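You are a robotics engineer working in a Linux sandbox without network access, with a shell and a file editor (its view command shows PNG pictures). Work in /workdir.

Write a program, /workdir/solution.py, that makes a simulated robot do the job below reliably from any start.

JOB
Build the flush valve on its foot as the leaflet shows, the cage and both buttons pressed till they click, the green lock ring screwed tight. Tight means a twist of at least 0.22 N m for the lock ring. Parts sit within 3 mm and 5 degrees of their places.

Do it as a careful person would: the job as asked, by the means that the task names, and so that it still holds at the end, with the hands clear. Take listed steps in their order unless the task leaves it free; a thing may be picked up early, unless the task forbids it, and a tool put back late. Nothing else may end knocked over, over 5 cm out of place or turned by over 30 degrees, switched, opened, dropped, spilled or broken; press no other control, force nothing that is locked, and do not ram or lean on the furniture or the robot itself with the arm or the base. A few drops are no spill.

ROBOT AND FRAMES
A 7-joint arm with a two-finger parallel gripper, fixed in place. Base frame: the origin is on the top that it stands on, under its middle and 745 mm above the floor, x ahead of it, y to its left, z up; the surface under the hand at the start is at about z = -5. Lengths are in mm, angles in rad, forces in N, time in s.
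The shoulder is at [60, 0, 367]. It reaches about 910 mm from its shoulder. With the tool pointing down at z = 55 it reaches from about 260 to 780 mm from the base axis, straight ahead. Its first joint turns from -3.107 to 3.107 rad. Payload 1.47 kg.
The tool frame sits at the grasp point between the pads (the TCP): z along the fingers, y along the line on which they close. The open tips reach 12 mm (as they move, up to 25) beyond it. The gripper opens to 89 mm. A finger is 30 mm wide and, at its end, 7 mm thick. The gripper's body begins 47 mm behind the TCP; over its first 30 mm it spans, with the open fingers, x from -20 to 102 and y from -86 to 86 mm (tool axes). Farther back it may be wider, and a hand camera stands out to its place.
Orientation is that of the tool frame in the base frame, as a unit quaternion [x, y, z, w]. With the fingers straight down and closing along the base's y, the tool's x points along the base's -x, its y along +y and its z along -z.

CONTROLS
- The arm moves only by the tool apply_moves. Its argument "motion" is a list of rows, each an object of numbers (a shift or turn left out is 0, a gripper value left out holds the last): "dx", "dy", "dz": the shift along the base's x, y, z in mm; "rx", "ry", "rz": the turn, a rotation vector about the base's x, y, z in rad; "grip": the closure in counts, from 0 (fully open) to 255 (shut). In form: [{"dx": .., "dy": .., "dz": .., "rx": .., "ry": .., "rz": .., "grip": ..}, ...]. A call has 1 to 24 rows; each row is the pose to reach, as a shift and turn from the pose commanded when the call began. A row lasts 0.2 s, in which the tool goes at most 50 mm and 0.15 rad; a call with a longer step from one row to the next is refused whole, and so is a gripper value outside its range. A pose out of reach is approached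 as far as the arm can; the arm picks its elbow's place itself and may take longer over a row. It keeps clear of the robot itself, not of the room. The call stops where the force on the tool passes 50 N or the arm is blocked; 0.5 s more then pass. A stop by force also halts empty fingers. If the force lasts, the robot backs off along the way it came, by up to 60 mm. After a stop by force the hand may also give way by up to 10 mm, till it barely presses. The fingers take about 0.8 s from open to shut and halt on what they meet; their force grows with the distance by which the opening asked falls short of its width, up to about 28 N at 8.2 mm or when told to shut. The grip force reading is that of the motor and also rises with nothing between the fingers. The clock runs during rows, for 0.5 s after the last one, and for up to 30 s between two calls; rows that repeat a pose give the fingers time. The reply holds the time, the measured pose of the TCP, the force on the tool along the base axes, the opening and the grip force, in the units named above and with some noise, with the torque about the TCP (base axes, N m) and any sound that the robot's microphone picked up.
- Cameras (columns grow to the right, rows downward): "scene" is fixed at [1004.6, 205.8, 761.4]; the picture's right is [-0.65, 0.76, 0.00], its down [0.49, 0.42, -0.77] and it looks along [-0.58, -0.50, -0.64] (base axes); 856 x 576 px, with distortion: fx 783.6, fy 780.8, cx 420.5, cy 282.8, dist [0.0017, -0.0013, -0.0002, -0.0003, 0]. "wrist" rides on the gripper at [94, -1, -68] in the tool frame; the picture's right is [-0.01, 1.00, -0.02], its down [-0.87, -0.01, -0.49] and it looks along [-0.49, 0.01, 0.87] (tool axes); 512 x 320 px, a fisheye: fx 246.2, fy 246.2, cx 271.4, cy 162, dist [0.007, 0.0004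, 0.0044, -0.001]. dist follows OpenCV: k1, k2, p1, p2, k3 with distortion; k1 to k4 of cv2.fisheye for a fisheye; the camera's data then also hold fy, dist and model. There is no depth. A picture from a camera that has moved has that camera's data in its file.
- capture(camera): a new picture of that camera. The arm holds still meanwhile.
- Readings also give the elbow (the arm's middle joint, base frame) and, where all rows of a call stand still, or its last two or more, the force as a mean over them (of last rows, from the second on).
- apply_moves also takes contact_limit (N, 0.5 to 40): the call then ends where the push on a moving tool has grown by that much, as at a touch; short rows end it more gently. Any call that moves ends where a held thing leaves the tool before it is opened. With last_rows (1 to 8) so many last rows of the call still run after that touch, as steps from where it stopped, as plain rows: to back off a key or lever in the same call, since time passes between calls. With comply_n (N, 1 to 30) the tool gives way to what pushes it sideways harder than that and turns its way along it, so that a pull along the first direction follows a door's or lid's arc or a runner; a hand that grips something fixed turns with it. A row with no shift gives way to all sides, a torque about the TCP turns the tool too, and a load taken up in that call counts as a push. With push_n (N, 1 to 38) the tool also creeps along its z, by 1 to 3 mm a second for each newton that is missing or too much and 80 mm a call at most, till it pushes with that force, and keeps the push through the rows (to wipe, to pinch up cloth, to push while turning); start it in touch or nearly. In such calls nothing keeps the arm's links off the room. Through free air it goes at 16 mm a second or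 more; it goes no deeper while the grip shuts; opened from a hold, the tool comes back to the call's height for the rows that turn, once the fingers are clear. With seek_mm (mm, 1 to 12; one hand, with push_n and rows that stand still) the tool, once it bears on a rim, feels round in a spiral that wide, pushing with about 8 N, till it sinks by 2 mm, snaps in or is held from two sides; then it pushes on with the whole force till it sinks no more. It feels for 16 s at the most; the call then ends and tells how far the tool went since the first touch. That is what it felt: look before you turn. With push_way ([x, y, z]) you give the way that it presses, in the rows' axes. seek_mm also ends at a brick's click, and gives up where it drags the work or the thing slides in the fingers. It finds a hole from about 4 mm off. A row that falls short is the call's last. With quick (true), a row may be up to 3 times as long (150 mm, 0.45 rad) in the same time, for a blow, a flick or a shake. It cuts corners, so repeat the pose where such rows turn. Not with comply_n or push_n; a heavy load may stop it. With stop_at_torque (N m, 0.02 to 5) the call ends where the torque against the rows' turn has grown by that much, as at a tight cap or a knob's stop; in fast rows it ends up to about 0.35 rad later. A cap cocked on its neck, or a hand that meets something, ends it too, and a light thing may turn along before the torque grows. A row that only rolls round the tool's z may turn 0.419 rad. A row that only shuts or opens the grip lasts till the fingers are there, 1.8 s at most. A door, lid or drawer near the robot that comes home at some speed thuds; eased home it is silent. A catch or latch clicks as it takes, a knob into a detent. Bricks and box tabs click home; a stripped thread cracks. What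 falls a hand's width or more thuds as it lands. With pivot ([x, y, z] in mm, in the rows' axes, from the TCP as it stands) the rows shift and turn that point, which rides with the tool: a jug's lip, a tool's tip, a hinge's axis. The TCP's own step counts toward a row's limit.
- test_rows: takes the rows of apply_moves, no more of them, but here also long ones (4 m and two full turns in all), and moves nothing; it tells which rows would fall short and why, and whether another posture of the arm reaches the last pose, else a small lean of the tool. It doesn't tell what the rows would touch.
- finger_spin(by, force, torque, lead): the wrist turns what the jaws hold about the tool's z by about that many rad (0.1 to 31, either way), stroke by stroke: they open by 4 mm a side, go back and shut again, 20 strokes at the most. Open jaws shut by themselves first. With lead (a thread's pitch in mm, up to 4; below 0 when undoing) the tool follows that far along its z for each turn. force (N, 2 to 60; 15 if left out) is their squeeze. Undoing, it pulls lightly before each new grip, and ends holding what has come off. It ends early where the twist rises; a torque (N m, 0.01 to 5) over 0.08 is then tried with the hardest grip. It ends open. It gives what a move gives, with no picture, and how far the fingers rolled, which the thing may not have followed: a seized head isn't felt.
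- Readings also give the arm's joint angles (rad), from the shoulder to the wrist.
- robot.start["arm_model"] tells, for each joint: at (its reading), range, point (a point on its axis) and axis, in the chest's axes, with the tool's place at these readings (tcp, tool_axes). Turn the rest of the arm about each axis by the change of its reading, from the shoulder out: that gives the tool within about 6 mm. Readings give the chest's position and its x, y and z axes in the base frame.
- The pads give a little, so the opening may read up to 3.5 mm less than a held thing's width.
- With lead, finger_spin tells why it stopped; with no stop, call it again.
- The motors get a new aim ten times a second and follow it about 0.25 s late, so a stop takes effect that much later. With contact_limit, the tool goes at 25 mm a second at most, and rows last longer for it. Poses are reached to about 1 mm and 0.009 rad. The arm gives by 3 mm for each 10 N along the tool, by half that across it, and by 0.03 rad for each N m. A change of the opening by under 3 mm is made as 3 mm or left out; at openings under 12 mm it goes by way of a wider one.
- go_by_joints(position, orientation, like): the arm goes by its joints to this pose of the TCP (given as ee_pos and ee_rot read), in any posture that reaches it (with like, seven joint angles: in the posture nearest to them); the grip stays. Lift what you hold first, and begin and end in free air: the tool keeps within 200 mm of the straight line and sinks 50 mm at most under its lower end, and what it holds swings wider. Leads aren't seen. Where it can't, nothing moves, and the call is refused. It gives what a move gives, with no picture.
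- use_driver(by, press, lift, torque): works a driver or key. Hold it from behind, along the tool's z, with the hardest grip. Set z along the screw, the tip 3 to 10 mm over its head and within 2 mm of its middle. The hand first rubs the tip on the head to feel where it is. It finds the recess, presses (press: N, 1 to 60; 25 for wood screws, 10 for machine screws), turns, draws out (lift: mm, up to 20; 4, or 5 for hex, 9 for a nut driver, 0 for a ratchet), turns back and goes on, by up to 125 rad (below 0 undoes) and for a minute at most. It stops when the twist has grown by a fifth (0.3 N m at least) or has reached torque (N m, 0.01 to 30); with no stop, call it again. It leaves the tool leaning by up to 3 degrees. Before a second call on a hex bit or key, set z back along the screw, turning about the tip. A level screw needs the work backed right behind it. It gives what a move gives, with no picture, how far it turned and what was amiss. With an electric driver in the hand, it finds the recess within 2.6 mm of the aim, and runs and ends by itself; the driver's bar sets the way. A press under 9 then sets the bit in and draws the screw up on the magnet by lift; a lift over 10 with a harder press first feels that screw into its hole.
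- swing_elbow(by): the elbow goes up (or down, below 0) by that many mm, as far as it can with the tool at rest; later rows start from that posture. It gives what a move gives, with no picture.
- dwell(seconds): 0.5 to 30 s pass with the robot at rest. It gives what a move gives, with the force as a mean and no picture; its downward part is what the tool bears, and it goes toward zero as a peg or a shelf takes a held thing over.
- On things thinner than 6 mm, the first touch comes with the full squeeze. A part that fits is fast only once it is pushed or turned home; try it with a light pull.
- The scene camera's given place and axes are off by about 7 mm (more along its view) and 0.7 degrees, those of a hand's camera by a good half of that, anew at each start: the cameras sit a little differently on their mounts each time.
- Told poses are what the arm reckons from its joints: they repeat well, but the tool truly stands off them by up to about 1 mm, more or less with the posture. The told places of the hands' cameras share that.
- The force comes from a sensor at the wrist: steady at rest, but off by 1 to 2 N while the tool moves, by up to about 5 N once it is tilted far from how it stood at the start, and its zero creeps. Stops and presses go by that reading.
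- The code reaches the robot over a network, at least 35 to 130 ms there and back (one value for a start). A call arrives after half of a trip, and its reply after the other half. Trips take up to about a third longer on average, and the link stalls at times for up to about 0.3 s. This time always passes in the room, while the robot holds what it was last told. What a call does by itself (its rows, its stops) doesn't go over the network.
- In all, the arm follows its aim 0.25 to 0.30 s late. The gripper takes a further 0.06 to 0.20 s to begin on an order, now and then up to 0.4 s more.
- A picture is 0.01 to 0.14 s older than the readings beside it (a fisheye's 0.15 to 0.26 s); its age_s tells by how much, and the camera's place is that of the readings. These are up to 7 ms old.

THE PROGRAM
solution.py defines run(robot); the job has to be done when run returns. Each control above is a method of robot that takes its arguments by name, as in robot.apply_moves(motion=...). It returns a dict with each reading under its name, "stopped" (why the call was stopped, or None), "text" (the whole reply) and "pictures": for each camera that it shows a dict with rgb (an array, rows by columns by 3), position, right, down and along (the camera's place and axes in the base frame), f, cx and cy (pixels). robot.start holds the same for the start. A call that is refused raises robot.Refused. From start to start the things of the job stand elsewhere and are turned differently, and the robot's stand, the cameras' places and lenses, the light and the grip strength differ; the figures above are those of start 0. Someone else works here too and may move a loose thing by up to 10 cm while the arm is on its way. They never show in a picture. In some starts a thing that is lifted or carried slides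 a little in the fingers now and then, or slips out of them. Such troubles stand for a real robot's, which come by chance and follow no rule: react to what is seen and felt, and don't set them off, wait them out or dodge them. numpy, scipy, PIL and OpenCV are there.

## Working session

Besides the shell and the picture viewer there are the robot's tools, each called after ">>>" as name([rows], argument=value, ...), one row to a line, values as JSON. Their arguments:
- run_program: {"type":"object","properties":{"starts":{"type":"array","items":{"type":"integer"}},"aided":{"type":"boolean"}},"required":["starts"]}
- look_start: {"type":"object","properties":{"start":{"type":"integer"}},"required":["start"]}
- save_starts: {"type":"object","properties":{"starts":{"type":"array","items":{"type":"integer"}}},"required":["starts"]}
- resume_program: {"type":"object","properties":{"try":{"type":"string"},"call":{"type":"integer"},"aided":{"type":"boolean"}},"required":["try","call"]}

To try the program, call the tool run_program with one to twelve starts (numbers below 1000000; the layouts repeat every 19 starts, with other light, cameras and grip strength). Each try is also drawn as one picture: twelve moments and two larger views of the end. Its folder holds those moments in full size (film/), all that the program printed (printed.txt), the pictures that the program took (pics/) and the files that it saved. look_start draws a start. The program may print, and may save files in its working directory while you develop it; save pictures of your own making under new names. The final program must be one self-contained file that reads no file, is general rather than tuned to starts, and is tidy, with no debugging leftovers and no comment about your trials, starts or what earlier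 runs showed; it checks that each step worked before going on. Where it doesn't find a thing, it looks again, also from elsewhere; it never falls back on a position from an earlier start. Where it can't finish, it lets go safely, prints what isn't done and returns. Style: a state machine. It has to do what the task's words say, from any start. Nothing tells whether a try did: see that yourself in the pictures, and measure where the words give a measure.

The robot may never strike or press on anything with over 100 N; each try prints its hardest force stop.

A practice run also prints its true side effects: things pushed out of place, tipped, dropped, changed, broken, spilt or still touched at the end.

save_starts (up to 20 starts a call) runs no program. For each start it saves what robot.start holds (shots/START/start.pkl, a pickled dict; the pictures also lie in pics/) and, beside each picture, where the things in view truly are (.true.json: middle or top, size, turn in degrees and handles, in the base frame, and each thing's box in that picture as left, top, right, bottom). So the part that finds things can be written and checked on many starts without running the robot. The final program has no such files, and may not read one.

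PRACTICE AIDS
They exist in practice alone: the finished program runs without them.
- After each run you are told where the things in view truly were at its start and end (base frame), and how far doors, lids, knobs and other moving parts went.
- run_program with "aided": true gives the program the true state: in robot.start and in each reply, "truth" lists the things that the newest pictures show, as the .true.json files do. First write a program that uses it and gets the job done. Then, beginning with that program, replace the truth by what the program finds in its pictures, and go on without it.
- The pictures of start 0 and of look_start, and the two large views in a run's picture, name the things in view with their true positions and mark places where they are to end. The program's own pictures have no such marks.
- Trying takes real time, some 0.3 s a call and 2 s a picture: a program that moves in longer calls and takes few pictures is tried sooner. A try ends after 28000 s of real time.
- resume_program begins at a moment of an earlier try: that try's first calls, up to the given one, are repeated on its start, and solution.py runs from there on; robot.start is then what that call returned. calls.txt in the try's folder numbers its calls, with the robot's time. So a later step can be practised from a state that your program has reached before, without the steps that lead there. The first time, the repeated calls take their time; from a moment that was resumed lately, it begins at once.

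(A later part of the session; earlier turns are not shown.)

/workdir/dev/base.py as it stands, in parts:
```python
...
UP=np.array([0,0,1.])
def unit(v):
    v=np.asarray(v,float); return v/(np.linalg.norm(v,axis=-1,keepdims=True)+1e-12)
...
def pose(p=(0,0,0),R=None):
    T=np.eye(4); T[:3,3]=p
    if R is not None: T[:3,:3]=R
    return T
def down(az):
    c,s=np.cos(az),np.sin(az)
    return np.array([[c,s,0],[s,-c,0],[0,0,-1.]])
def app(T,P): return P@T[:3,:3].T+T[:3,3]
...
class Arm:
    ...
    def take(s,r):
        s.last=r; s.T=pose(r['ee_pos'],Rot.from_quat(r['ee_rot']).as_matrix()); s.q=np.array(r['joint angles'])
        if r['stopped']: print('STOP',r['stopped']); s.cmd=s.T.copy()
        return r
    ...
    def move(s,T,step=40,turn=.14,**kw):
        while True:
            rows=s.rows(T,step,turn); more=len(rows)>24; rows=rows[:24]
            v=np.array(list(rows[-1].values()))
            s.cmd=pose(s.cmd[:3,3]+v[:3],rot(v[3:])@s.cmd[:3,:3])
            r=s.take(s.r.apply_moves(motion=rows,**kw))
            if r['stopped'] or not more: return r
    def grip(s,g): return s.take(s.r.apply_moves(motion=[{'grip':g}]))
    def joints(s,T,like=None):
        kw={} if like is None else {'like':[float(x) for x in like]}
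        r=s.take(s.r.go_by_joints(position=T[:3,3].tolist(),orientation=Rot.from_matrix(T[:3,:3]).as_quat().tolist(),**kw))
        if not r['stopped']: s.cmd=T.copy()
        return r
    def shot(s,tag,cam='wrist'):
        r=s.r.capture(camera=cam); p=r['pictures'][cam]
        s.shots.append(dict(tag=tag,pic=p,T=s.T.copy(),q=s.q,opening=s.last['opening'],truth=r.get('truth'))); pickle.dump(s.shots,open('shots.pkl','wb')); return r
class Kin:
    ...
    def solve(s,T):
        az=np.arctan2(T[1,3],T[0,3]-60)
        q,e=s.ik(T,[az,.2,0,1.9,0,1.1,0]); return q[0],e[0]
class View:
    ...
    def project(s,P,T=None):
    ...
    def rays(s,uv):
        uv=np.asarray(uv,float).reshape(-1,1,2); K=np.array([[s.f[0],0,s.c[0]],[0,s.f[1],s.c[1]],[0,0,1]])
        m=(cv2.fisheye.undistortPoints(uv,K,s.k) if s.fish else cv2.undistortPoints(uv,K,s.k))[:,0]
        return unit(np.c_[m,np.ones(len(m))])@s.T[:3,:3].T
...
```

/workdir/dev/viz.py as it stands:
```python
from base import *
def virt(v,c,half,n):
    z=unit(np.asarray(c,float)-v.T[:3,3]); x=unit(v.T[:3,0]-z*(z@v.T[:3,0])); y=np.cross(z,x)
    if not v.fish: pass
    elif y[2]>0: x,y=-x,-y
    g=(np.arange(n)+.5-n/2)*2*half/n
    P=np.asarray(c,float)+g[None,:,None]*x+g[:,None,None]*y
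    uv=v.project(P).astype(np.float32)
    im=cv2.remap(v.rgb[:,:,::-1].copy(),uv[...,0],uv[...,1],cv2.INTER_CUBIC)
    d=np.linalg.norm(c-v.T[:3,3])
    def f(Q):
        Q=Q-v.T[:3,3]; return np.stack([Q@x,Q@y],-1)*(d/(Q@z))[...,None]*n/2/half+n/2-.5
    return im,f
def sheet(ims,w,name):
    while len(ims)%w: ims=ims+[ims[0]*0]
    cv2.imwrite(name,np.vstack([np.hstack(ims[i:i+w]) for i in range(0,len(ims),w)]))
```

View /workdir/v/b.png

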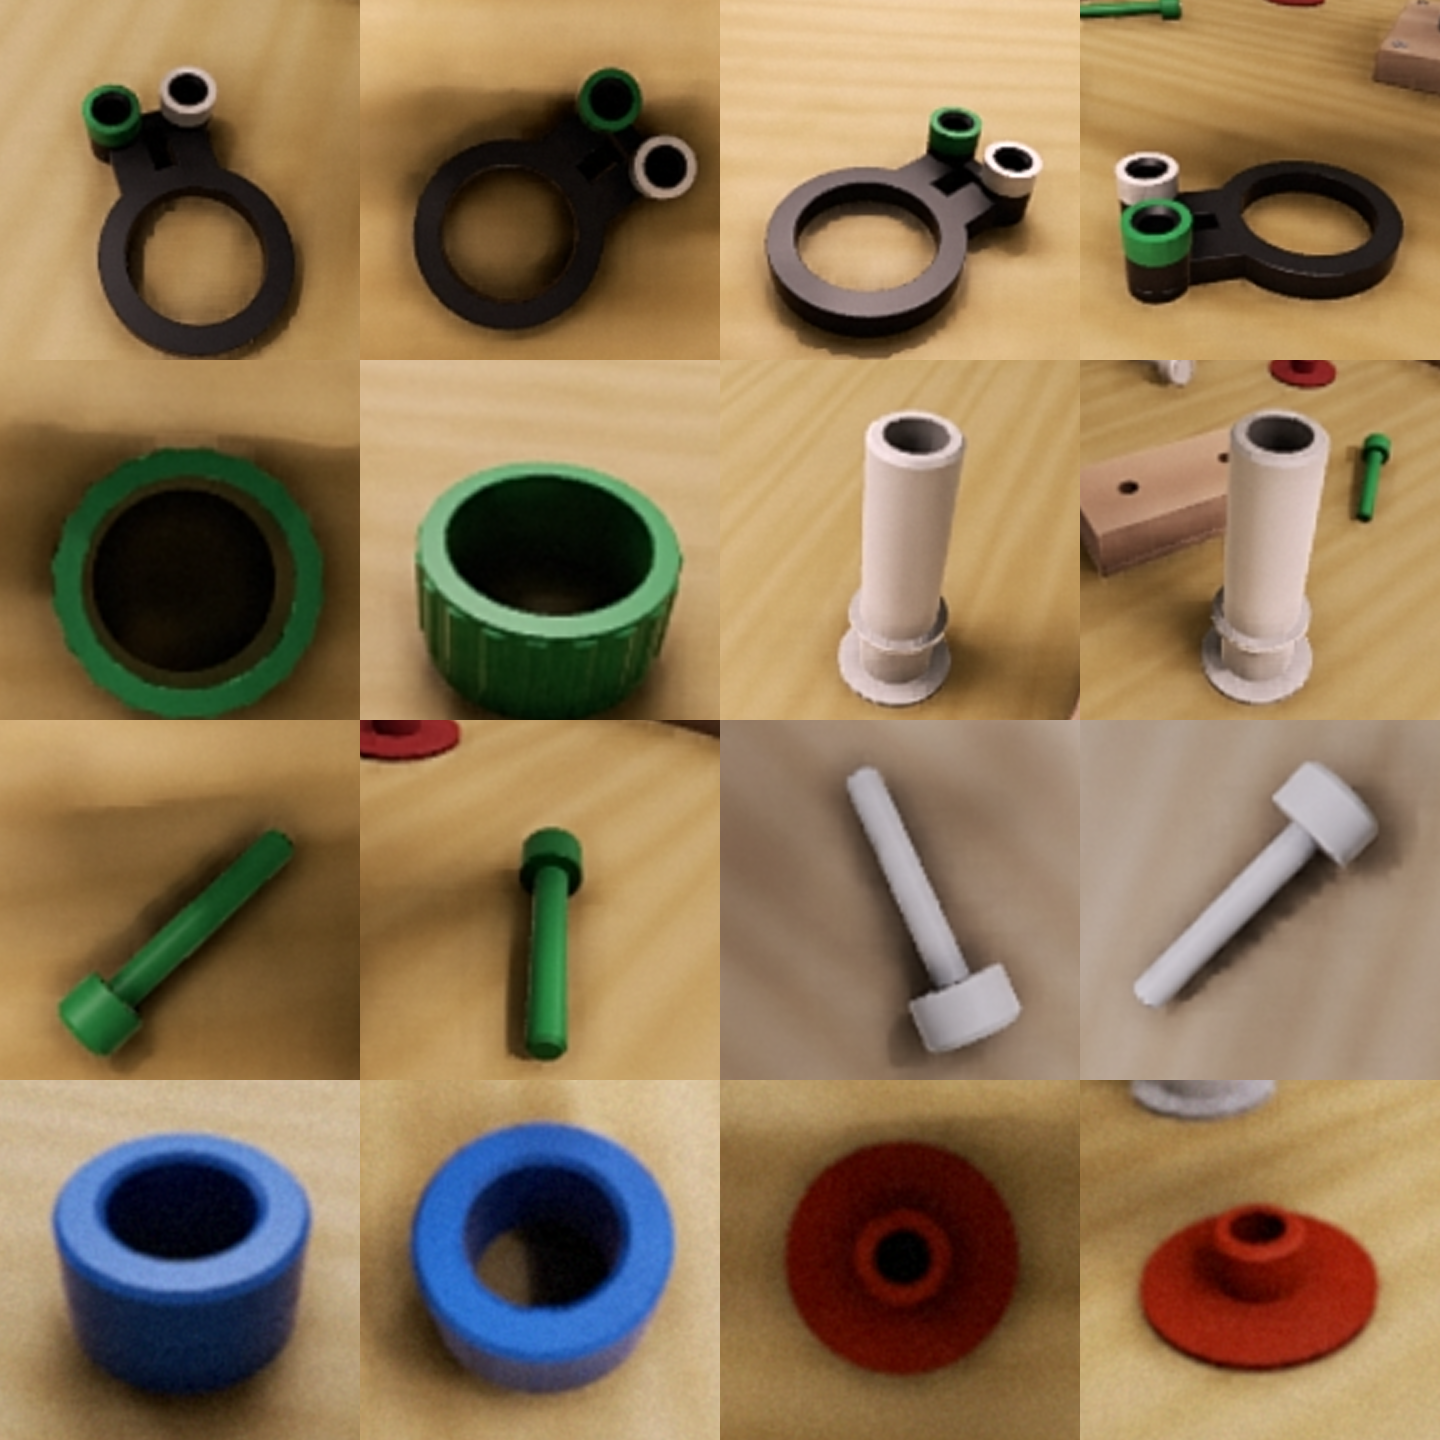

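```bash
cd /workdir && cat > solution.py <<'E'
import sys; sys.path.insert(0,'/workdir/dev')
from base import *
np.set_printoptions(precision=2,suppress=True)
def run(robot):
    a=Arm(robot); k=Kin(robot.start)
    v=View(robot.start['pictures']['scene'])
    p=v.T[:3,3]+v.rays([430,380])[0]*430
    d=unit(p-v.T[:3,3]); side=unit(np.cross(d,UP)); z=np.cross(d,side)
    for tag,x in (('front',-d),('side',side)):
        T=pose(p,np.c_[x,np.cross(z,x),z]); q,e=k.solve(T)
        a.joints(T,q)
        for g in (0,100,200):
            a.grip(g); a.take(robot.dwell(seconds=.5)); a.shot(tag,'scene'); 
            if tag=='front': a.shot(tag)
    T=pose([520,-50,200],down(0)); a.joints(T,k.solve(T)[0])
    for g in (0,40,80,120,160,200,240):
        a.grip(g); a.move(pose([520,-50,28],down(0)))
        r=a.move(pose([520,-50,-5],down(0)),step=2,contact_limit=4)
        r2=a.take(robot.dwell(seconds=.5))
        print(g,r['opening'],r['ee_pos'],r['ft_force'],r2['ee_pos'],r2['ft_force'],r['clock'])
        a.move(pose([520,-50,28],down(0))); print(a.T[:3,3])
E
```

```text
(no output)
```

>>> run_program(starts=[0])

```text
start 0: the program ran to its end; ended at 72 s after 59 calls; force stops 0; side effects: none; picture: runs/004_start0/film.png
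truly, at the start (base frame, mm): valve seal middle [470.0, -300.0, 2.0], turned -91.0 degrees; overflow tube middle [632.0, -485.0, 47.0], turned -149.0 degrees; float middle [476.0, -178.0, 9.0], turned -116.0 degrees; button bracket middle [340.0, -104.0, 5.0], turned -23.0 degrees; valve cage middle [206.0, -423.0, 22.0], turned -98.0 degrees; lock ring middle [217.0, -298.0, 7.0], turned 122.0 degrees; full flush button middle [747.0, -338.0, 3.0], turned -124.0 degrees; half flush button middle [291.0, -217.0, 1.0], turned 147.0 degrees; leaflet middle [307.0, -573.0, 128.0], turned -180.0 degrees
truly, at the end (base frame, mm): valve seal middle [470.0, -300.0, 2.0], turned -91.0 degrees; overflow tube middle [632.0, -485.0, 47.0], turned -149.0 degrees; float middle [476.0, -178.0, 9.0], turned -116.0 degrees; button bracket middle [340.0, -104.0, 5.0], turned -23.0 degrees; valve cage middle [206.0, -423.0, 22.0], turned -98.0 degrees; lock ring middle [217.0, -298.0, 7.0], turned 122.0 degrees; full flush button middle [747.0, -338.0, 3.0], turned -124.0 degrees; half flush button middle [291.0, -217.0, 1.0], turned 147.0 degrees; button stand middle [668.0, -412.0, 8.0], turned 145.0 degrees
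STOP stopped in row 13: the force on the tool changed by as much as was asked; the commanded pose now lies on the row's line, as far along as the tool got
0 88.7 [520.0, -50.2, 7.4] [-0.3, 0.0, 1.0] [520.0, -50.2, 7.4] [0.1, -0.2, 0.9] 33.1
[519.9 -49.9  28. ]
STOP stopped in row 10: the force on the tool changed by as much as was asked; the commanded pose now lies on the row's line, as far along as the tool got
40 74.9 [520.0, -49.9, 12.6] [0.1, -0.3, 0.9] [520.0, -49.9, 12.6] [0.6, -0.2, 0.9] 39.9
[519.8 -49.6  27.4]
STOP stopped in row 8: the force on the tool changed by as much as was asked; the commanded pose now lies on the row's line, as far along as the tool got
80 60.8 [520.5, -49.8, 16.1] [0.2, 0.3, 0.6] [520.2, -49.9, 16.1] [0.1, -0.1, 0.5] 46.2
[519.  -49.8  27.9]
STOP stopped in row 7: the force on the tool changed by as much as was asked; the commanded pose now lies on the row's line, as far along as the tool got
120 46.7 [519.4, -50.3, 18.5] [0.3, 0.0, 0.8] [519.2, -50.3, 18.5] [0.3, 0.0, 0.6] 52.3
[519.2 -49.4  28. ]
STOP stopped in row 6: the force on the tool changed by as much as was asked; the commanded pose now lies on the row's line, as far along as the tool got
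160 32.9 [519.5, -49.9, 20.0] [-0.4, 0.4, 0.7] [519.6, -49.9, 20.0] [-0.1, 0.4, 0.5] 58.2
[520.3 -49.8  28. ]
STOP stopped in row 6: the force on the tool changed by as much as was asked; the commanded pose now lies on the row's line, as far along as the tool got
200 18.8 [520.1, -50.0, 20.6] [-0.1, -0.1, 0.3] [520.1, -50.0, 20.6] [0.0, 0.0, 0.3] 64.2
[520.  -49.8  27.6]
STOP stopped in row 6: the force on the tool changed by as much as was asked; the commanded pose now lies on the row's line, as far along as the tool got
240 5.5 [519.8, -49.5, 20.1] [-0.2, 0.3, 0.6] [519.8, -49.5, 20.1] [0.1, 0.2, 0.5] 70.1
[519.9 -50.6  27.8]
```

```bash
cd /workdir/dev; python3 - <<'E'
from viz import *
S=[s for s in pickle.load(open('../runs/004_start0/shots.pkl','rb')) if s['pic']['model']!='fisheye']
ims=[]
for s in [S[0],S[1],S[2],S[5]]:
    v=View(s['pic']); sc=1.8
    a=np.arange(-110,120,1/sc); z=np.arange(-260,40,1/sc); A,Z=np.meshgrid(a,z)
    P=np.stack([0*A,A,Z] if s['tag']=='front' else [A,0*A,Z],-1)
    uv=v.project(app(s['T'],P)).astype(np.float32)
    im=cv2.remap(v.rgb[:,:,::-1].copy(),uv[...,0],uv[...,1],cv2.INTER_CUBIC); im=(255*(im/255)**.7).astype(np.uint8)
    for x in range(-100,120,20): cv2.line(im,(int((x+110)*sc),0),(int((x+110)*sc),999),(255,150,0),1); cv2.putText(im,str(x),(int((x+110)*sc)-12,535),0,.35,(0,0,200))
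    for x in range(-260,40,20): cv2.line(im,(0,int((x+260)*sc)),(999,int((x+260)*sc)),(255,150,0),1); cv2.putText(im,str(x),(0,int((x+260)*sc)),0,.35,(0,0,200))
    ims.append(im)
sheet(ims,4,'../v/a.png')
E
```

```text
(no output)
```

View /workdir/v/a.png

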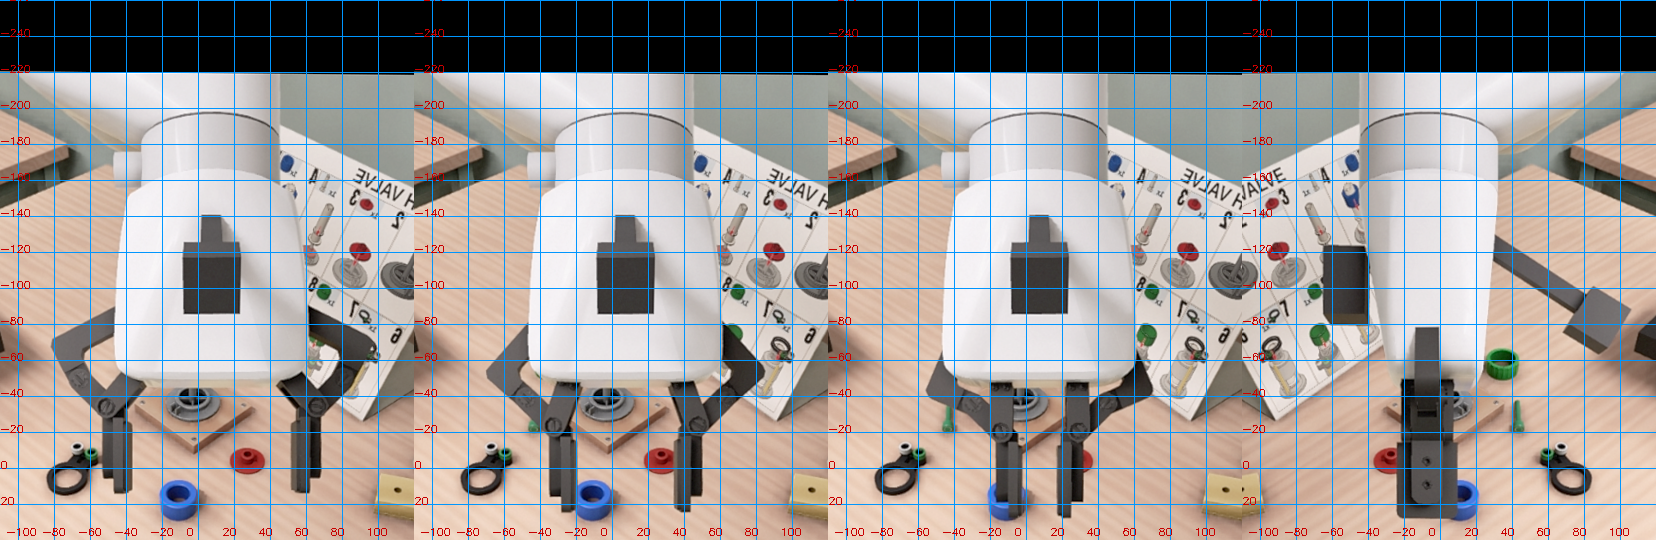

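```bash
cd /workdir
mkdir -p src && cat > src/10_geometry.py <<'E'
import itertools
from collections import namedtuple

import cv2
import numpy as np
from numpy.linalg import inv, norm
from scipy.spatial.transform import Rotation

# ---------------------------------------------------------------- geometry

UP = np.array([0.0, 0.0, 1.0])


def unit(v):
    v = np.asarray(v, float)
    return v / (norm(v, axis=-1, keepdims=True) + 1e-12)


def rot(vector):
    return cv2.Rodrigues(np.asarray(vector, float))[0]


def rotvec(matrix):
    return Rotation.from_matrix(matrix).as_rotvec()


def pose(position=(0, 0, 0), axes=None):
    frame = np.eye(4)
    frame[:3, 3] = position
    if axes is not None:
        frame[:3, :3] = axes
    return frame


def apply(frame, points):
    return np.asarray(points, float) @ frame[:3, :3].T + frame[:3, 3]


def shifted(frame, shift):
    return pose(shift) @ frame


def twist(step):
    """The frame made by a shift (first three numbers) and a turn (last three)."""
    return pose(step[:3], rot(step[3:]))


def spin(angle):
    return pose(axes=rot(UP * angle))


def level(angle):
    return np.array([np.cos(angle), np.sin(angle), 0.0])


def heading(vector):
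    return np.arctan2(vector[1], vector[0])


def wrap(angle):
    return (angle + np.pi) % (2 * np.pi) - np.pi


def circle(count):
    return np.arange(count) * 2 * np.pi / count


def between(a, b, share):
    """The frame that share of the way from a to b."""
    turn = rotvec(b[:3, :3] @ a[:3, :3].T)
    return pose(a[:3, 3] + share * (b[:3, 3] - a[:3, 3]), rot(share * turn) @ a[:3, :3])


def apart(a, b):
    """Distance and angle between two frames."""
    return norm(a[:3, 3] - b[:3, 3]), norm(rotvec(b[:3, :3] @ a[:3, :3].T))


def turn_onto(a, b):
    """The least rotation that takes direction a to direction b."""
    axis = np.cross(a, b)
    return rot(unit(axis) * np.arctan2(norm(axis), np.dot(a, b)))


def ramp(value, low, high):
    return np.clip((value - low) / (high - low), 0, 1)


E
cat > src/20_shapes.py <<'E'
# ------------------------------------------------------------------ shapes

def stations(low, high, gap=2.5):
    count = max(1, int((high - low) / gap + 0.13))
    return low + (np.arange(count) + 0.5) * (high - low) / count


class Round:
    """A cylinder or tube along z."""

    def __init__(self, colour, radius, z0, z1, bore=0.0, at=(0, 0)):
        self.colour, self.radius, self.z0, self.z1, self.bore = colour, radius, z0, z1, bore
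        self.at = np.array([*at, 0.0])

    def hit(self, eye, rays, shrink):
        """How far each ray runs before it meets the solid."""
        eye = eye - self.at
        a = rays[:, 0] ** 2 + rays[:, 1] ** 2 + 1e-12
        middle = -(rays[:, :2] @ eye[:2]) / a
        miss = eye[:2] @ eye[:2] - a * middle ** 2
        outer = np.sqrt(np.maximum((self.radius - shrink) ** 2 - miss, 0) / a)
        t0 = (self.z0 + shrink - eye[2]) / (rays[:, 2] + 1e-12)
        t1 = (self.z1 - shrink - eye[2]) / (rays[:, 2] + 1e-12)
        near = np.maximum(np.minimum(t0, t1), middle - outer)
        far = np.minimum(np.maximum(t0, t1), middle + outer)
        if self.bore:
            inner = np.sqrt(np.maximum((self.bore + shrink) ** 2 - miss, 0) / a)
            near = np.where(abs(near - middle) < inner, middle + inner, near)
        return np.where((near < far) & (far > 0), near, np.inf)

    def edges(self, eye):
        """Points on the rims and on the outline seen from eye, with their tangents."""
        for radius in filter(None, (self.radius, self.bore)):
            angle = circle(int(12 + 2 * radius + 0.37))
            out = np.c_[np.cos(angle), np.sin(angle), 0 * angle]
            for z in (self.z0, self.z1):
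                yield self.at + radius * out + z * UP, np.c_[-out[:, 1], out[:, 0], 0 * angle]
        toward = (eye - self.at)[:2]
        spread = np.arccos(min(1.0, self.radius / (norm(toward) + 1e-9)))
        z = stations(self.z0, self.z1)[:, None]
        for side in (-spread, spread):
            yield self.at + self.radius * level(heading(toward) + side) + z * UP, 0 * z + UP

    def distance(self, points):
        r = np.hypot(points[..., 0] - self.at[0], points[..., 1] - self.at[1]) - self.radius
        z = np.maximum(self.z0 - points[..., 2], points[..., 2] - self.z1)
        return np.hypot(np.maximum(r, 0), np.maximum(z, 0)) + np.minimum(np.maximum(r, z), 0)


class Block:
    """A box, given by its spans along the axes of a frame."""

    def __init__(self, colour, x, y, z, frame=None):
        self.colour = colour
        self.low, self.high = np.array([x, y, z], float).T
        self.frame = np.eye(4) if frame is None else frame
        self.back = inv(self.frame)

    def hit(self, eye, rays, shrink):
        eye, rays = apply(self.back, eye), rays @ self.frame[:3, :3] + 1e-12
        t0, t1 = (self.low + shrink - eye) / rays, (self.high - shrink - eye) / rays
        near, far = np.minimum(t0, t1).max(1), np.maximum(t0, t1).min(1)
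        return np.where((near < far) & (far > 0), near, np.inf)

    def edges(self, eye):
        for axis in range(3):
            length = self.high[axis] - self.low[axis]
            run = stations(self.low[axis], self.high[axis], max(2.5, length / 40))
            others = [i for i in range(3) if i != axis]
            corners = list(itertools.product(*zip(self.low[others], self.high[others])))
            points = np.zeros((4 * len(run), 3))
            points[:, axis] = np.tile(run, 4)
            points[:, others] = np.repeat(corners, len(run), 0)
            yield apply(self.frame, points), 0 * points + self.frame[:3, axis]

    def distance(self, points):
        points = apply(self.back, points)
        out = np.maximum(self.low - points, points - self.high)
        return norm(np.maximum(out, 0), axis=-1) + np.minimum(out.max(-1), 0)


class Shape:
    """A rigid thing made of coloured solids."""

    def __init__(self, *solids):
        self.solids = solids
        points = self.edges(np.array([1e3, 0, 0]))[0]
        self.low, self.high = points.min(0), points.max(0)
        self.middle = (self.low + self.high) / 2
        self.span = norm(points - self.middle, axis=1).max()

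    def edges(self, eye):
        points, tangents = zip(*(edge for solid in self.solids for edge in solid.edges(eye)))
        return np.concatenate(points), np.concatenate(tangents)

    def hits(self, frame, eye, rays, shrink=0.0):
        """Ray lengths to each solid (rows), with the shape placed at frame."""
        eye, rays = (eye - frame[:3, 3]) @ frame[:3, :3], rays @ frame[:3, :3]
        return np.array([solid.hit(eye, rays, shrink) for solid in self.solids])

    def distance(self, frame, points):
        points = (points - frame[:3, 3]) @ frame[:3, :3]
        return np.min([solid.distance(points) for solid in self.solids], axis=0)


E
cat > src/30_view.py <<'E'
# ------------------------------------------------------------------ vision

def camera_frame(picture):
    u, _, v = np.linalg.svd(np.c_[picture["right"], picture["down"], picture["along"]])
    return pose(picture["position"], u @ v)


class Mount:
    """How far a camera truly sits from its told place."""

    def __init__(self):
        self.error = np.zeros(6)


class View:
    """One picture with its camera; hiders are the robot's own (shape, frame) pairs."""

    def __init__(self, picture, mount, hiders=()):
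        self.rgb = np.asarray(picture["rgb"], np.float32)
        self.told, self.mount, self.hiders = camera_frame(picture), mount, list(hiders)
        self.focal = np.array([picture["f"], picture.get("fy", picture["f"])])
        self.centre = np.array([picture["cx"], picture["cy"]])
        self.fisheye = picture.get("model") == "fisheye"
        self.dist = np.array(picture.get("dist", np.zeros(5)), float)
        self.size = np.array(self.rgb.shape[1::-1])
        opponent = np.array([[0.3, 0.5, 0.2], [1.0, -1.0, 0.0], [0.5, 0.5, -1.0]], np.float32)
        self.tones = cv2.GaussianBlur(self.rgb, (0, 0), 0.6) @ opponent.T

    @property
    def frame(self):
        return self.told @ twist(self.mount.error)

    def project(self, points, frame=None):
        frame = self.frame if frame is None else frame
        local = (np.asarray(points, float) - frame[:3, 3]) @ frame[:3, :3]
        x, y, z = np.moveaxis(local, -1, 0)
        k = self.dist
        if self.fisheye:
            r = np.hypot(x, y) + 1e-9
            angle = np.arctan2(r, z)
            gain = angle * np.polyval([*k[3::-1], 1], np.minimum(angle, 1.3) ** 2) / r
            u, v = x * gain, y * gain
        else:
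            x, y = x / np.maximum(z, 1), y / np.maximum(z, 1)
            r2 = np.minimum(x * x + y * y, 2)
            gain = np.polyval([k[4], k[1], k[0], 1], r2)
            u = x * gain + 2 * k[2] * x * y + k[3] * (r2 + 2 * x * x)
            v = y * gain + 2 * k[3] * x * y + k[2] * (r2 + 2 * y * y)
        return np.stack([u, v], -1) * self.focal + self.centre

    def rays(self, pixels):
        flat = ((np.asarray(pixels, float) - self.centre) / self.focal).reshape(-1, 1, 2)
        undo = cv2.fisheye.undistortPoints if self.fisheye else cv2.undistortPoints
        flat = undo(flat, np.eye(3), self.dist)[:, 0]
        return unit(np.c_[flat, np.ones(len(flat))]) @ self.frame[:3, :3].T

    def on_level(self, pixels, z):
        """Where the rays of these pixels reach height z."""
        eye, rays = self.frame[:3, 3], self.rays(pixels)
        return eye + rays * ((z - eye[2]) / np.minimum(rays[:, 2], -1e-3))[:, None]

    def inside(self, pixels, margin=3):
        good = ((pixels > margin) & (pixels < self.size - 1 - margin)).all(-1)
        if self.fisheye:
            good &= norm((pixels - self.centre) / self.focal, axis=-1) < 1.0
        return good

    def shows(self, points, others=()):
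        """Which points lie in the picture and are hidden by nothing that is known."""
        eye = self.frame[:3, 3]
        reach, rays = norm(points - eye, axis=1), unit(points - eye)
        good = self.inside(self.project(points))
        for shape, frame in (*others, *self.hiders):
            good[good] = shape.hits(frame, eye, rays[good], -0.5).min(0) > reach[good] - 2
        return good

    def outline(self, shape, frame, others=()):
        """The shape's edge points and tangents (own frame), and which of them show."""
        eye = self.frame[:3, 3]
        points, tangents = shape.edges(apply(inv(frame), eye))
        world = apply(frame, points)
        good = shape.hits(frame, eye, unit(world - eye), 0.1).min(0) > norm(world - eye, axis=1)
        good[good] = self.shows(world[good], others)
        return points, tangents, good

    def find_edges(self, points, tangents, reach):
        """For each model point: the likeliest picture edge across it, its normal and weight."""
        pixels = self.project(points)
        along = unit(self.project(points + 0.2 * tangents) - pixels)
        normal = along[:, ::-1] * [1, -1]
        offsets = np.arange(-reach - 1, reach + 1.1, 0.5)
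        grid = pixels[:, None] + offsets[:, None] * normal[:, None]
        profile = sum(cv2.remap(self.tones, (grid + s * along[:, None]).astype(np.float32), None,
                                cv2.INTER_CUBIC, borderMode=cv2.BORDER_REPLICATE)
                      for s in (-1.2, 0, 1.2)) / 3
        slope = norm(profile[:, 2:] - profile[:, :-2], axis=2)
        before, peak, after = slope[:, :-2], slope[:, 1:-1], slope[:, 2:]
        floor = 3.0 + 0.02 * profile[:, 2:-2, 0]
        merit = np.sqrt(ramp(peak / floor, 1, 7)) * (peak >= before) * (peak > after)
        best = np.arange(len(points)), (merit * np.exp(-(offsets[2:-2] / reach) ** 2)).argmax(1)
        bend = np.minimum(before[best] - 2 * peak[best] + after[best], -1e-6)
        offset = offsets[2:-2][best[1]] + np.clip((before[best] - after[best]) / bend, -1, 1) / 4
        return pixels + offset[:, None] * normal, normal, merit[best]
E
cat > dev/lib.py <<'E'
import glob,pickle,json,sys,time
for _f in sorted(glob.glob('/workdir/src/*.py')): exec(compile(open(_f).read(),_f,'exec'))
np.set_printoptions(precision=2,suppress=True,linewidth=170)
def virt(v,c,half,n):
    F=v.frame; c=np.asarray(c,float)
    z=unit(c-F[:3,3]); x=unit(F[:3,0]-z*(z@F[:3,0])); y=np.cross(z,x)
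    if v.fisheye and y[2]>0: x,y=-x,-y
    g=(np.arange(n)+.5-n/2)*2*half/n
    uv=v.project(c+g[None,:,None]*x+g[:,None,None]*y).astype(np.float32)
    im=cv2.remap(v.rgb[:,:,::-1].astype(np.uint8),uv[...,0],uv[...,1],cv2.INTER_CUBIC)
    d=norm(c-F[:3,3])
    def f(Q):
        Q=Q-F[:3,3]; return np.stack([Q@x,Q@y],-1)*(d/(Q@z))[...,None]*n/2/half+n/2-.5
    return im,f
def overlay(v,shape,T,n=400,half=None,others=(),c=None,col=(255,0,255)):
    im,f=virt(v,apply(T,shape.middle) if c is None else c,half or shape.span*1.1,n)
    P,_,g=v.outline(shape,T,others)
    for u in f(apply(T,P[g])): cv2.circle(im,(int(u[0]*16),int(u[1]*16)),14,col,-1,cv2.LINE_AA,4)
    return im
def sheet(ims,w,name):
    while len(ims)%w: ims=ims+[ims[0]*0]
    cv2.imwrite(name,np.vstack([np.hstack(ims[i:i+w]) for i in range(0,len(ims),w)]))
E
cat > dev/dims.py <<'E'
from lib import *
from scipy.optimize import least_squares
M={
'valve seal':(dict(R=24,h=3,r=9,b=5.5,H=15),lambda d:Shape(Round('r',d['R'],0,d['h'],d['b']),Round('r',d['r'],d['h'],d['H'],d['b']))),
'float':(dict(R=24,b=15,H=28),lambda d:Shape(Round('b',d['R'],0,d['H'],d['b']))),
'lock ring':(dict(R=24.5,b=20,H=24),lambda d:Shape(Round('g',d['R'],0,d['H'],d['b']))),
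'overflow tube':(dict(R=22,h=3,r=14,b=10,H=104.5,c=18,c0=25,c1=27),lambda d:Shape(Round('w',d['R'],0,d['h'],d['b']),Round('w',d['r'],d['h'],d['H'],d['b']),Round('w',d['c'],d['c0'],d['c1']))),
'half flush button':(dict(r=4,R=8,h=53,H=63),lambda d:Shape(Round('g',d['r'],0,d['h']),Round('g',d['R'],d['h'],d['H']))),
'full flush button':(dict(r=4,R=11,h=53,H=63),lambda d:Shape(Round('g',d['r'],0,d['h']),Round('g',d['R'],d['h'],d['H']))),
'button bracket':(dict(R=27,b=19.5,h=8,w=12,x=45,y=11,r=7.3,s=4.7,H=20,c=13),lambda d:Shape(Round('k',d['R'],0,d['h'],d['b']),Block('k',(24,d['x']),(-d['w'],d['w']),(0,d['h'])),*[Round('k',d['r'],z0,z1,d['s'],(d['x'],s*d['y'])) for s in (1,-1) for z0,z1 in ((0,d['c']),(d['c'],d['H']))])),
'valve cage':(dict(R0=28.5,b0=25.5,z1=12,z2=38,R=29,b=26,z3=80,r=19,nb=15,H=108,pw=7,p0=25,p1=27.5,rw=2.5,rx=35,rz=90,rz0=0.),lambda d:Shape(Round('g',d['R0'],0,d['z1'],d['b0']),Round('g',d['R'],d['z2'],d['z3'],d['b']),Round('g',d['R'],d['z3']-.5,d['z3'],d['nb']),Round('g',d['r'],d['z3'],d['H'],d['nb']),Block('y',(28,d['rx']),(-d['rw'],d['rw']),(d['rz0'],d['rz'])),*[Block('g',(d['p0'],d['p1']),(-d['pw'],d['pw']),(d['z1'],d['z2']),spin(a)) for a in circle(4)])),
'foot':(dict(P=55,Q=55,p=12,F=38,f=16,R=24,b=20,s=25,r=5,H=66,sx=46,sr=3.5,x0=29,x1=37,y0=3.5,y1=6.5,l=26),lambda d:Shape(Block('w',(-d['P'],d['P']),(-d['Q'],d['Q']),(0,d['p'])),Round('g',d['F'],d['p'],d['f'],d['b']),Round('g',d['R'],d['f'],d['s'],d['b']),Round('g',d['r'],d['p'],d['H']),*[Round('g',d['sr'],d['p'],d['p']+.3,0,(a*d['sx'],b*d['sx'])) for a in (1,-1) for b in (1,-1)],Block('g',(d['x0'],d['x1']),(d['y0'],d['y1']),(d['f'],d['l'])),Block('g',(d['x0'],d['x1']),(-d['y1'],-d['y0']),(d['f'],d['l'])))),
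}
def fit(items,mount,sched):
    for reach,free in sched:
        obs=[]
        for k,it in enumerate(items):
            sh=it['mk'](it['d'])
            for v in it['views']:
                P,Tn,g=v.outline(sh,it['T']); 
                if g.sum()<5: continue
                e,n,w=v.find_edges(apply(it['T'],P[g]),Tn[g]@it['T'][:3,:3].T,reach)
                eye=apply(inv(it['T']),v.frame[:3,3]); D=[]
                for key in it['d']:
                    d=dict(it['d']); d[key]+=1e-4; P2=it['mk'](d).edges(eye)[0] if free else P
                    D.append((P2-P)[g]/1e-4 if len(P2)==len(P) else 0*P[g])
                obs.append((k,v,P[g],np.array(D),e,n,w))
        idx=np.cumsum([6]+[6+len(it['d']) for it in items])
        def res(x):
            r=[]
            for k,v,P,D,e,n,w in obs:
                y=x[idx[k]:idx[k+1]]; Q=apply(items[k]['T']@twist(y[:6]),P+np.tensordot(y[6:],D,1))
                r.append(((v.project(Q,v.told@twist(mount.error+x[:6]))-e)*n).sum(1)*w)
            return np.concatenate(r)
        x=np.zeros(idx[-1]); 
        for _ in range(3):
            r=res(x); J=np.array([(res(x+1e-4*e)-r)/1e-4 for e in np.eye(len(x))]).T; W=1/(1+(r/(reach*.25))**2)
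            x-=np.linalg.solve(J.T@(J*W[:,None])+np.eye(len(x))*3,J.T@(W*r)+3*x)
        mount.error=mount.error+x[:6]
        for k,it in enumerate(items):
            y=x[idx[k]:idx[k+1]]; it['T']=it['T']@twist(y[:6])
            for key,dv in zip(it['d'],y[6:]): it['d'][key]+=dv
    print('mount',mount.error[:3],np.degrees(mount.error[3:]),'med',np.median(abs(r[r!=0])))
    for it in items: print(it['n'],it['T'][:3,3],it['T'][:3,2]*57.3,np.degrees(heading(it['T'][:3,0])).round(1),{k:round(float(v),1) for k,v in it['d'].items()})
if __name__=='__main__':
  ims=[]
  for run in (15,16,14,6):
    S=pickle.load(open(f'../runs/003_start{run}/shots.pkl','rb')); mount=Mount(); items=[]
    for n in sorted({s['tag'] for s in S}):
        d,mk=M[n]; sh=mk(d)
        if n=='foot': T=pose([369,-272,-3])@spin(np.radians(91))
        else:
            t=[t for t in S[0]['truth'] if t['name']==n][0]; y=np.radians(t['yaw'])
            R=(spin(y+np.pi/2) if 'bracket' in n else spin(y))[:3,:3]
            if t['tilt']>45:
                best=[]
                for yy in circle(72):
                  for roll in ((-.6,.6) if 'cage' in n else (0,)):
                    R=rot(UP*yy)@rot([0,np.radians(t['tilt']),0])@rot(UP*roll); T=pose(t['centre']-R@sh.middle,R); sc=0
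                    for s in [s for s in S if s['tag']==n][:10:3]:
                        v=View(s['pic'],mount); P,Tn,g=v.outline(sh,T); sc+=v.find_edges(apply(T,P[g]),Tn[g]@R.T,6)[2].mean()
                    best.append((sc,yy,roll,R))
                sc,yy,roll,R=max(best,key=lambda b:b[0]); print(n,t['yaw'],np.degrees(yy),roll)
            if 'bracket' in n: R=spin(y-np.pi/2)[:3,:3]
            T=pose(t['centre']-R@sh.middle,R)
        items.append(dict(n=n,d=dict(d),mk=mk,T=T,views=[View(s['pic'],mount) for s in S if s['tag']==n and s['pic']['model']=='fisheye']))
    fit(items,mount,[(14,0),(10,0),(8,0),(6,0),(6,0),(5,1),(4,1),(4,1),(3,1),(3,1),(2,1),(2,1)])
    for it in items:
        for j in ((1,7,8) if it['n'] in('foot','valve cage') else (3,)): ims.append(overlay(it['views'][j],it['mk'](it['d']),it['T'],400))
  sheet(ims[:12],4,'../v/a.png')
E
cd dev; time python3 dims.py
```

```text
mount [-0.35  2.28 -4.4 ] [-0.53 -0.11  0.83] med 0.418370435222132
foot [ 372.18 -274.95   -0.31] [ 4.02 -2.9  57.08] 93.8 {'P': 55.9, 'Q': 59.0, 'p': 10.5, 'F': 35.6, 'f': 13.4, 'R': 22.2, 'b': 22.0, 's': 25.6, 'r': 5.1, 'H': 67.5, 'sx': 47.2, 'sr': 2.3, 'x0': 28.4, 'x1': 36.2, 'y0': 0.3, 'y1': 6.5, 'l': 26.0}
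full flush button 103.0 340.0 0
valve cage 49.0 320.0 0.6
mount [ 1.06  0.29 -1.37] [-0.05  0.93 -0.18] med 0.20670464965396468
full flush button [588.49 304.19   0.32] [ 53.4  -19.37   7.53] 70.9 {'r': 4.0, 'R': 10.9, 'h': 52.0, 'H': 62.7}
valve cage [347.34 412.16  25.5 ] [ 43.87 -36.86  -0.09] 50.1 {'R0': 28.9, 'b0': 25.7, 'z1': 11.7, 'z2': 37.8, 'R': 29.1, 'b': 28.9, 'z3': 79.5, 'r': 18.5, 'nb': 14.9, 'H': 108.2, 'pw': 7.5, 'p0': 26.2, 'p1': 28.0, 'rw': 2.7, 'rx': 35.2, 'rz': 89.1, 'rz0': 0.1}
half flush button -34.0 210.00000000000003 0
mount [ 1.8   6.94 -1.76] [-0.61  0.04  0.07] med 0.2930642327347455
button bracket [ 288.54 -114.41   -3.39] [-0.84 -0.39 57.29] 39.2 {'R': 27.2, 'b': 19.7, 'h': 7.0, 'w': 15.0, 'x': 43.8, 'y': 10.6, 'r': 7.1, 's': 5.9, 'H': 24.2, 'c': 17.6}
half flush button [ 481.42 -239.51   -1.83] [-46.86 -32.64   4.74] -52.9 {'r': 3.9, 'R': 7.7, 'h': 52.2, 'H': 63.1}
lock ring [ 434.55 -135.19   -4.76] [ 0.09  0.4  57.3 ] -30.8 {'R': 24.6, 'b': 19.7, 'H': 23.2}
overflow tube [ 577.51 -212.7    -3.2 ] [ 0.09  0.02 57.3 ] -82.2 {'R': 22.1, 'h': 0.2, 'r': 14.0, 'b': 9.4, 'H': 102.5, 'c': 18.3, 'c0': 26.5, 'c1': 26.5}
mount [  0.75   1.69 -10.96] [ 0.04 -0.46  0.28] med 0.2478538234672606
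float [312.6  -57.61  -5.21] [ 0.02  0.2  57.3 ] -160.9 {'R': 25.2, 'b': 15.2, 'H': 26.4}
valve seal [ 539.42 -202.95   -3.82] [ 0.14  0.45 57.3 ] 114.3 {'R': 25.3, 'h': -0.0, 'r': 9.3, 'b': 5.6, 'H': 12.8}
real	0m27.699s
user	0m34.118s
sys	0m0.462s
```

View /workdir/v/a.png

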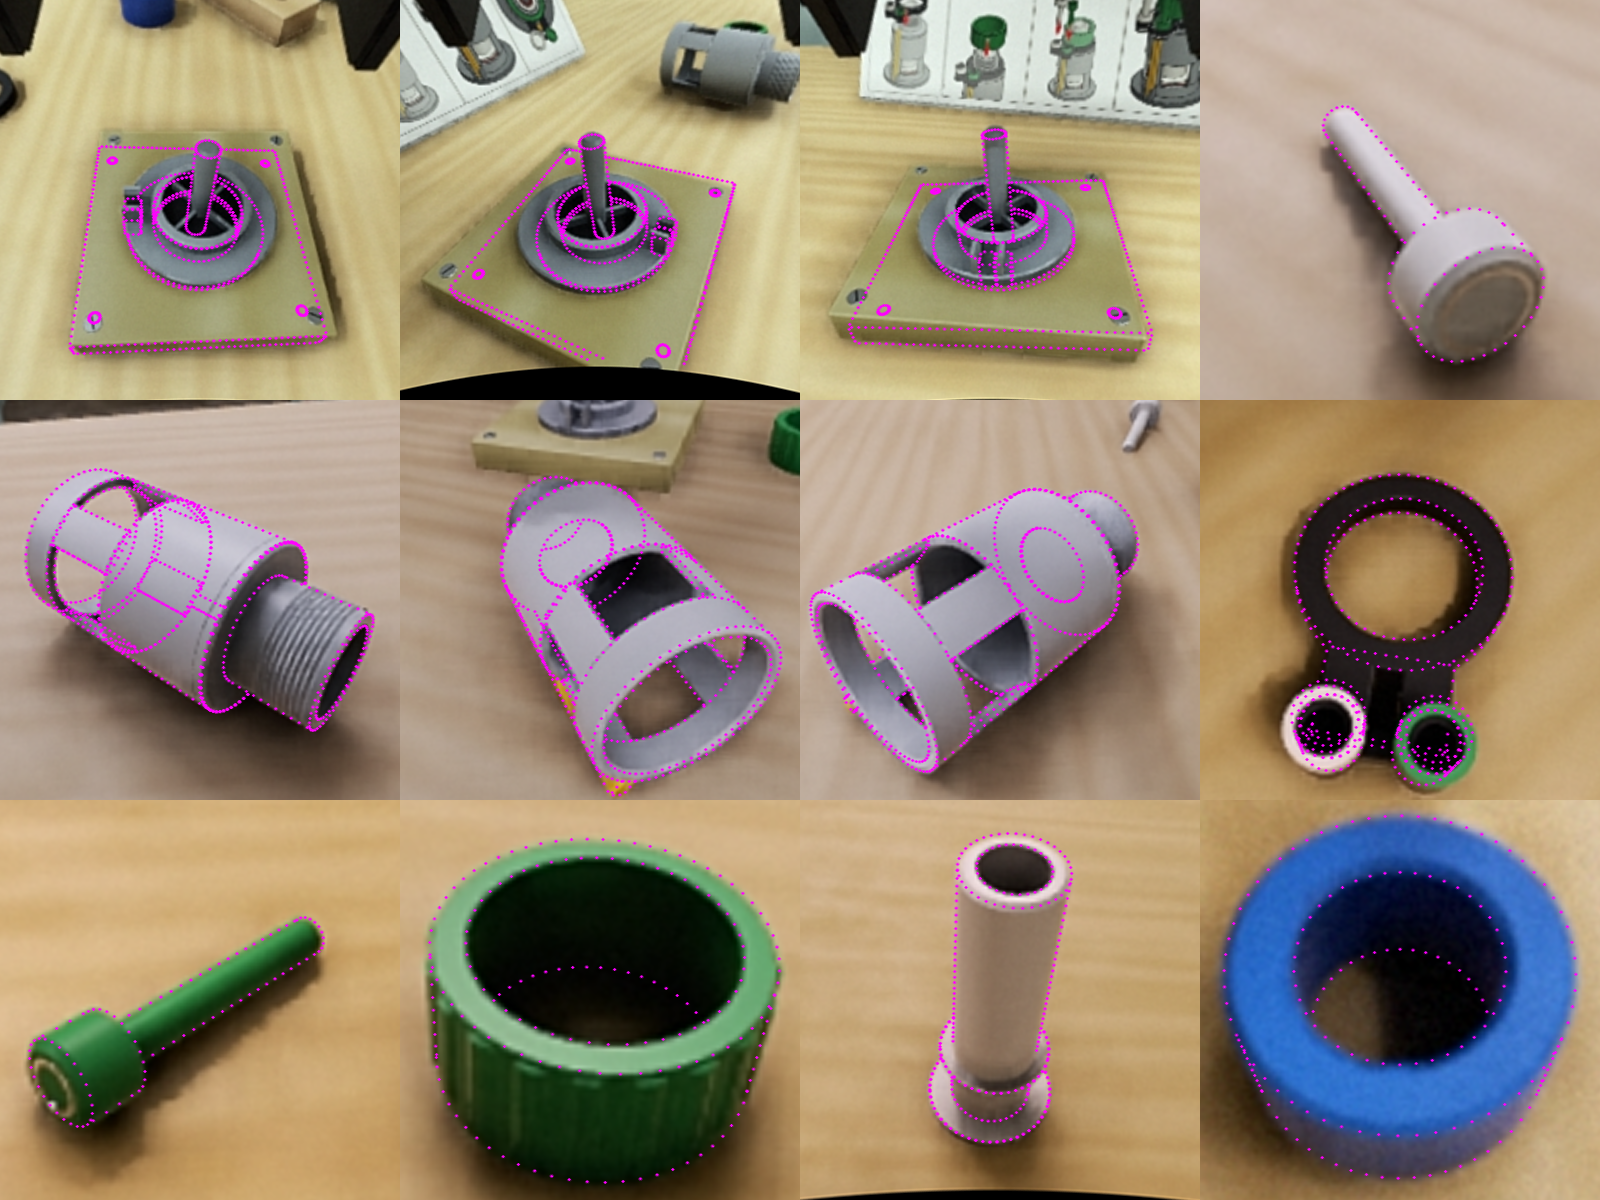

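```bash
cd /workdir && python3 - <<'E'
import re
s=open('src/30_view.py').read()
a=s.index('    def outline('); b=s.index('    def find_edges')
s=s[:a]+'''    def outline(self, shape, frame, others=()):
        """The shape's edge points and tangents (own frame), and how plainly each shows."""
        eye = self.frame[:3, 3]
        points, tangents = shape.edges(apply(inv(frame), eye))
        world = apply(frame, points)
        behind = shape.hits(frame, eye, unit(world - eye), 0.1).min(0) - norm(world - eye, axis=1)
        good = behind > 0
        good[good] = self.shows(world[good], others)
        return points, tangents, good * np.where(behind > 2.5, 1.0, 0.55)

'''+s[b:]
open('src/30_view.py','w').write(s)
s=open('dev/lib.py').read().replace('P[g])','P[g>0])'); open('dev/lib.py','w').write(s)
s=open('dev/dims.py').read()
s=s.replace("P,Tn,g=v.outline(sh,it['T']); ","P,Tn,G=v.outline(sh,it['T']); g=G>0").replace("e,n,w))\n        idx","e,n,w*G[g]))\n        idx").replace("P,Tn,g=v.outline(sh,T);","P,Tn,g=v.outline(sh,T); g=g>0;")
s=s.replace("if free else P","if free and key not in FIX.get(it['n'],'').split() else P")
s=s.replace("def fit(","FIX={'valve seal':'R H','float':'R','valve cage':'b R H rz0','overflow tube':'R h c0'}\ndef fit(")
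s=s.replace("dict(P=55,Q=55,p=12,F=38,f=16,R=24,b=20,s=25,r=5,H=66,sx=46,sr=3.5,x0=29,x1=37,y0=3.5,y1=6.5,l=26)","dict(P=60,Q=60,p=15,F=40,f=19,R=25,b=21,s=28,r=5,H=70,sx=51,sr=4,x0=30,x1=38,y0=3.5,y1=6.5,l=29)").replace("pose([369,-272,-3])@spin(np.radians(91))","pose([376,-278,-3])@spin(np.radians(89))")
s=s.replace("w=12,x=45,y=11,r=7.3,s=4.7,H=20,c=13","w=15,x=44,y=11,r=7.5,s=4.7,H=20,c=13")
s=s.replace("mount=Mount(); items=[]","mount=Mount(); items=[]\n    if run==14: mount.error=np.r_[1.8,6.9,-1.7,-.01,0,0]").replace("[(14,0),(10,0),(8,0),(6,0),(6,0),(5,1),(4,1),(4,1),(3,1),(3,1),(2,1),(2,1)]","[(14,0),(10,0),(8,0),(6,0),(6,0),(4,0),(4,1),(3,1),(3,1),(3,1),(2,1),(2,1),(2,1)][4*(run==14):]")
open('dev/dims.py','w').write(s)
E
cd dev; export OPENBLAS_NUM_THREADS=1; time python3 dims.py; python3 -c "
import cv2,numpy as np
a=cv2.imread('../v/a.png'); cv2.imwrite('../v/a.png',np.hstack([a[:400,:1200],a[400:800,1200:]]))"
```

```text
mount [-1.53  4.48 -6.78] [-0.07  0.35  0.22] med 0.19226611100248345
foot [ 376.71 -277.81    0.14] [ 0.14 -0.12 57.3 ] 93.5 {'P': 59.2, 'Q': 63.3, 'p': 14.3, 'F': 39.6, 'f': 20.3, 'R': 25.0, 'b': 20.4, 's': 28.8, 'r': 5.2, 'H': 68.5, 'sx': 52.0, 'sr': 1.7, 'x0': 30.8, 'x1': 38.8, 'y0': 3.5, 'y1': 6.7, 'l': 31.6}
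full flush button 103.0 340.0 0
valve cage 49.0 320.0 0.6
mount [ 1.29  0.19 -1.02] [-0.08  0.83 -0.06] med 0.17081389508960926
full flush button [588.64 304.23   0.38] [ 53.36 -19.53   7.4 ] 63.7 {'r': 4.0, 'R': 10.9, 'h': 51.9, 'H': 62.5}
valve cage [347.46 412.23  25.56] [ 43.78 -36.97  -0.17] 50.0 {'R0': 28.8, 'b0': 25.7, 'z1': 11.7, 'z2': 37.9, 'R': 29.0, 'b': 26.0, 'z3': 79.4, 'r': 18.5, 'nb': 14.9, 'H': 108.0, 'pw': 7.3, 'p0': 26.0, 'p1': 28.0, 'rw': 2.5, 'rx': 35.4, 'rz': 88.9, 'rz0': 0.0}
half flush button -34.0 214.99999999999997 0
mount [ 1.74  6.7  -0.9 ] [-0.62  0.01  0.13] med 0.2681048816324334
button bracket [ 288.62 -114.45   -4.3 ] [ 0.23  0.45 57.3 ] 39.2 {'R': 27.0, 'b': 19.7, 'h': 7.7, 'w': 15.1, 'x': 44.0, 'y': 11.5, 'r': 8.2, 's': 5.8, 'H': 19.6, 'c': 12.2}
half flush button [ 481.24 -239.69   -1.78] [-46.89 -32.6    4.62] -56.4 {'r': 3.9, 'R': 7.7, 'h': 51.9, 'H': 62.8}
lock ring [ 434.57 -135.19   -4.71] [ 0.07  0.38 57.3 ] -21.9 {'R': 24.5, 'b': 19.6, 'H': 23.0}
overflow tube [ 577.49 -212.65   -3.5 ] [ 0.09  0.01 57.3 ] -33.2 {'R': 22.0, 'h': 3.0, 'r': 14.0, 'b': 9.3, 'H': 102.5, 'c': 18.0, 'c0': 25.0, 'c1': 27.5}
mount [  1.47  -0.26 -10.93] [-0.85 -0.22 -3.31] med 9.478763875875636
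float [312.67 -57.59  -7.34] [-0.64  0.43 57.29] 9.3 {'R': 24.0, 'b': 15.1, 'H': 27.3}
valve seal [ 539.66 -202.82   -5.92] [-0.8   0.09 57.29] 97.1 {'R': 24.0, 'h': 2.1, 'r': 8.5, 'b': 5.2, 'H': 15.0}
real	0m23.313s
user	0m21.405s
sys	0m0.402s
```

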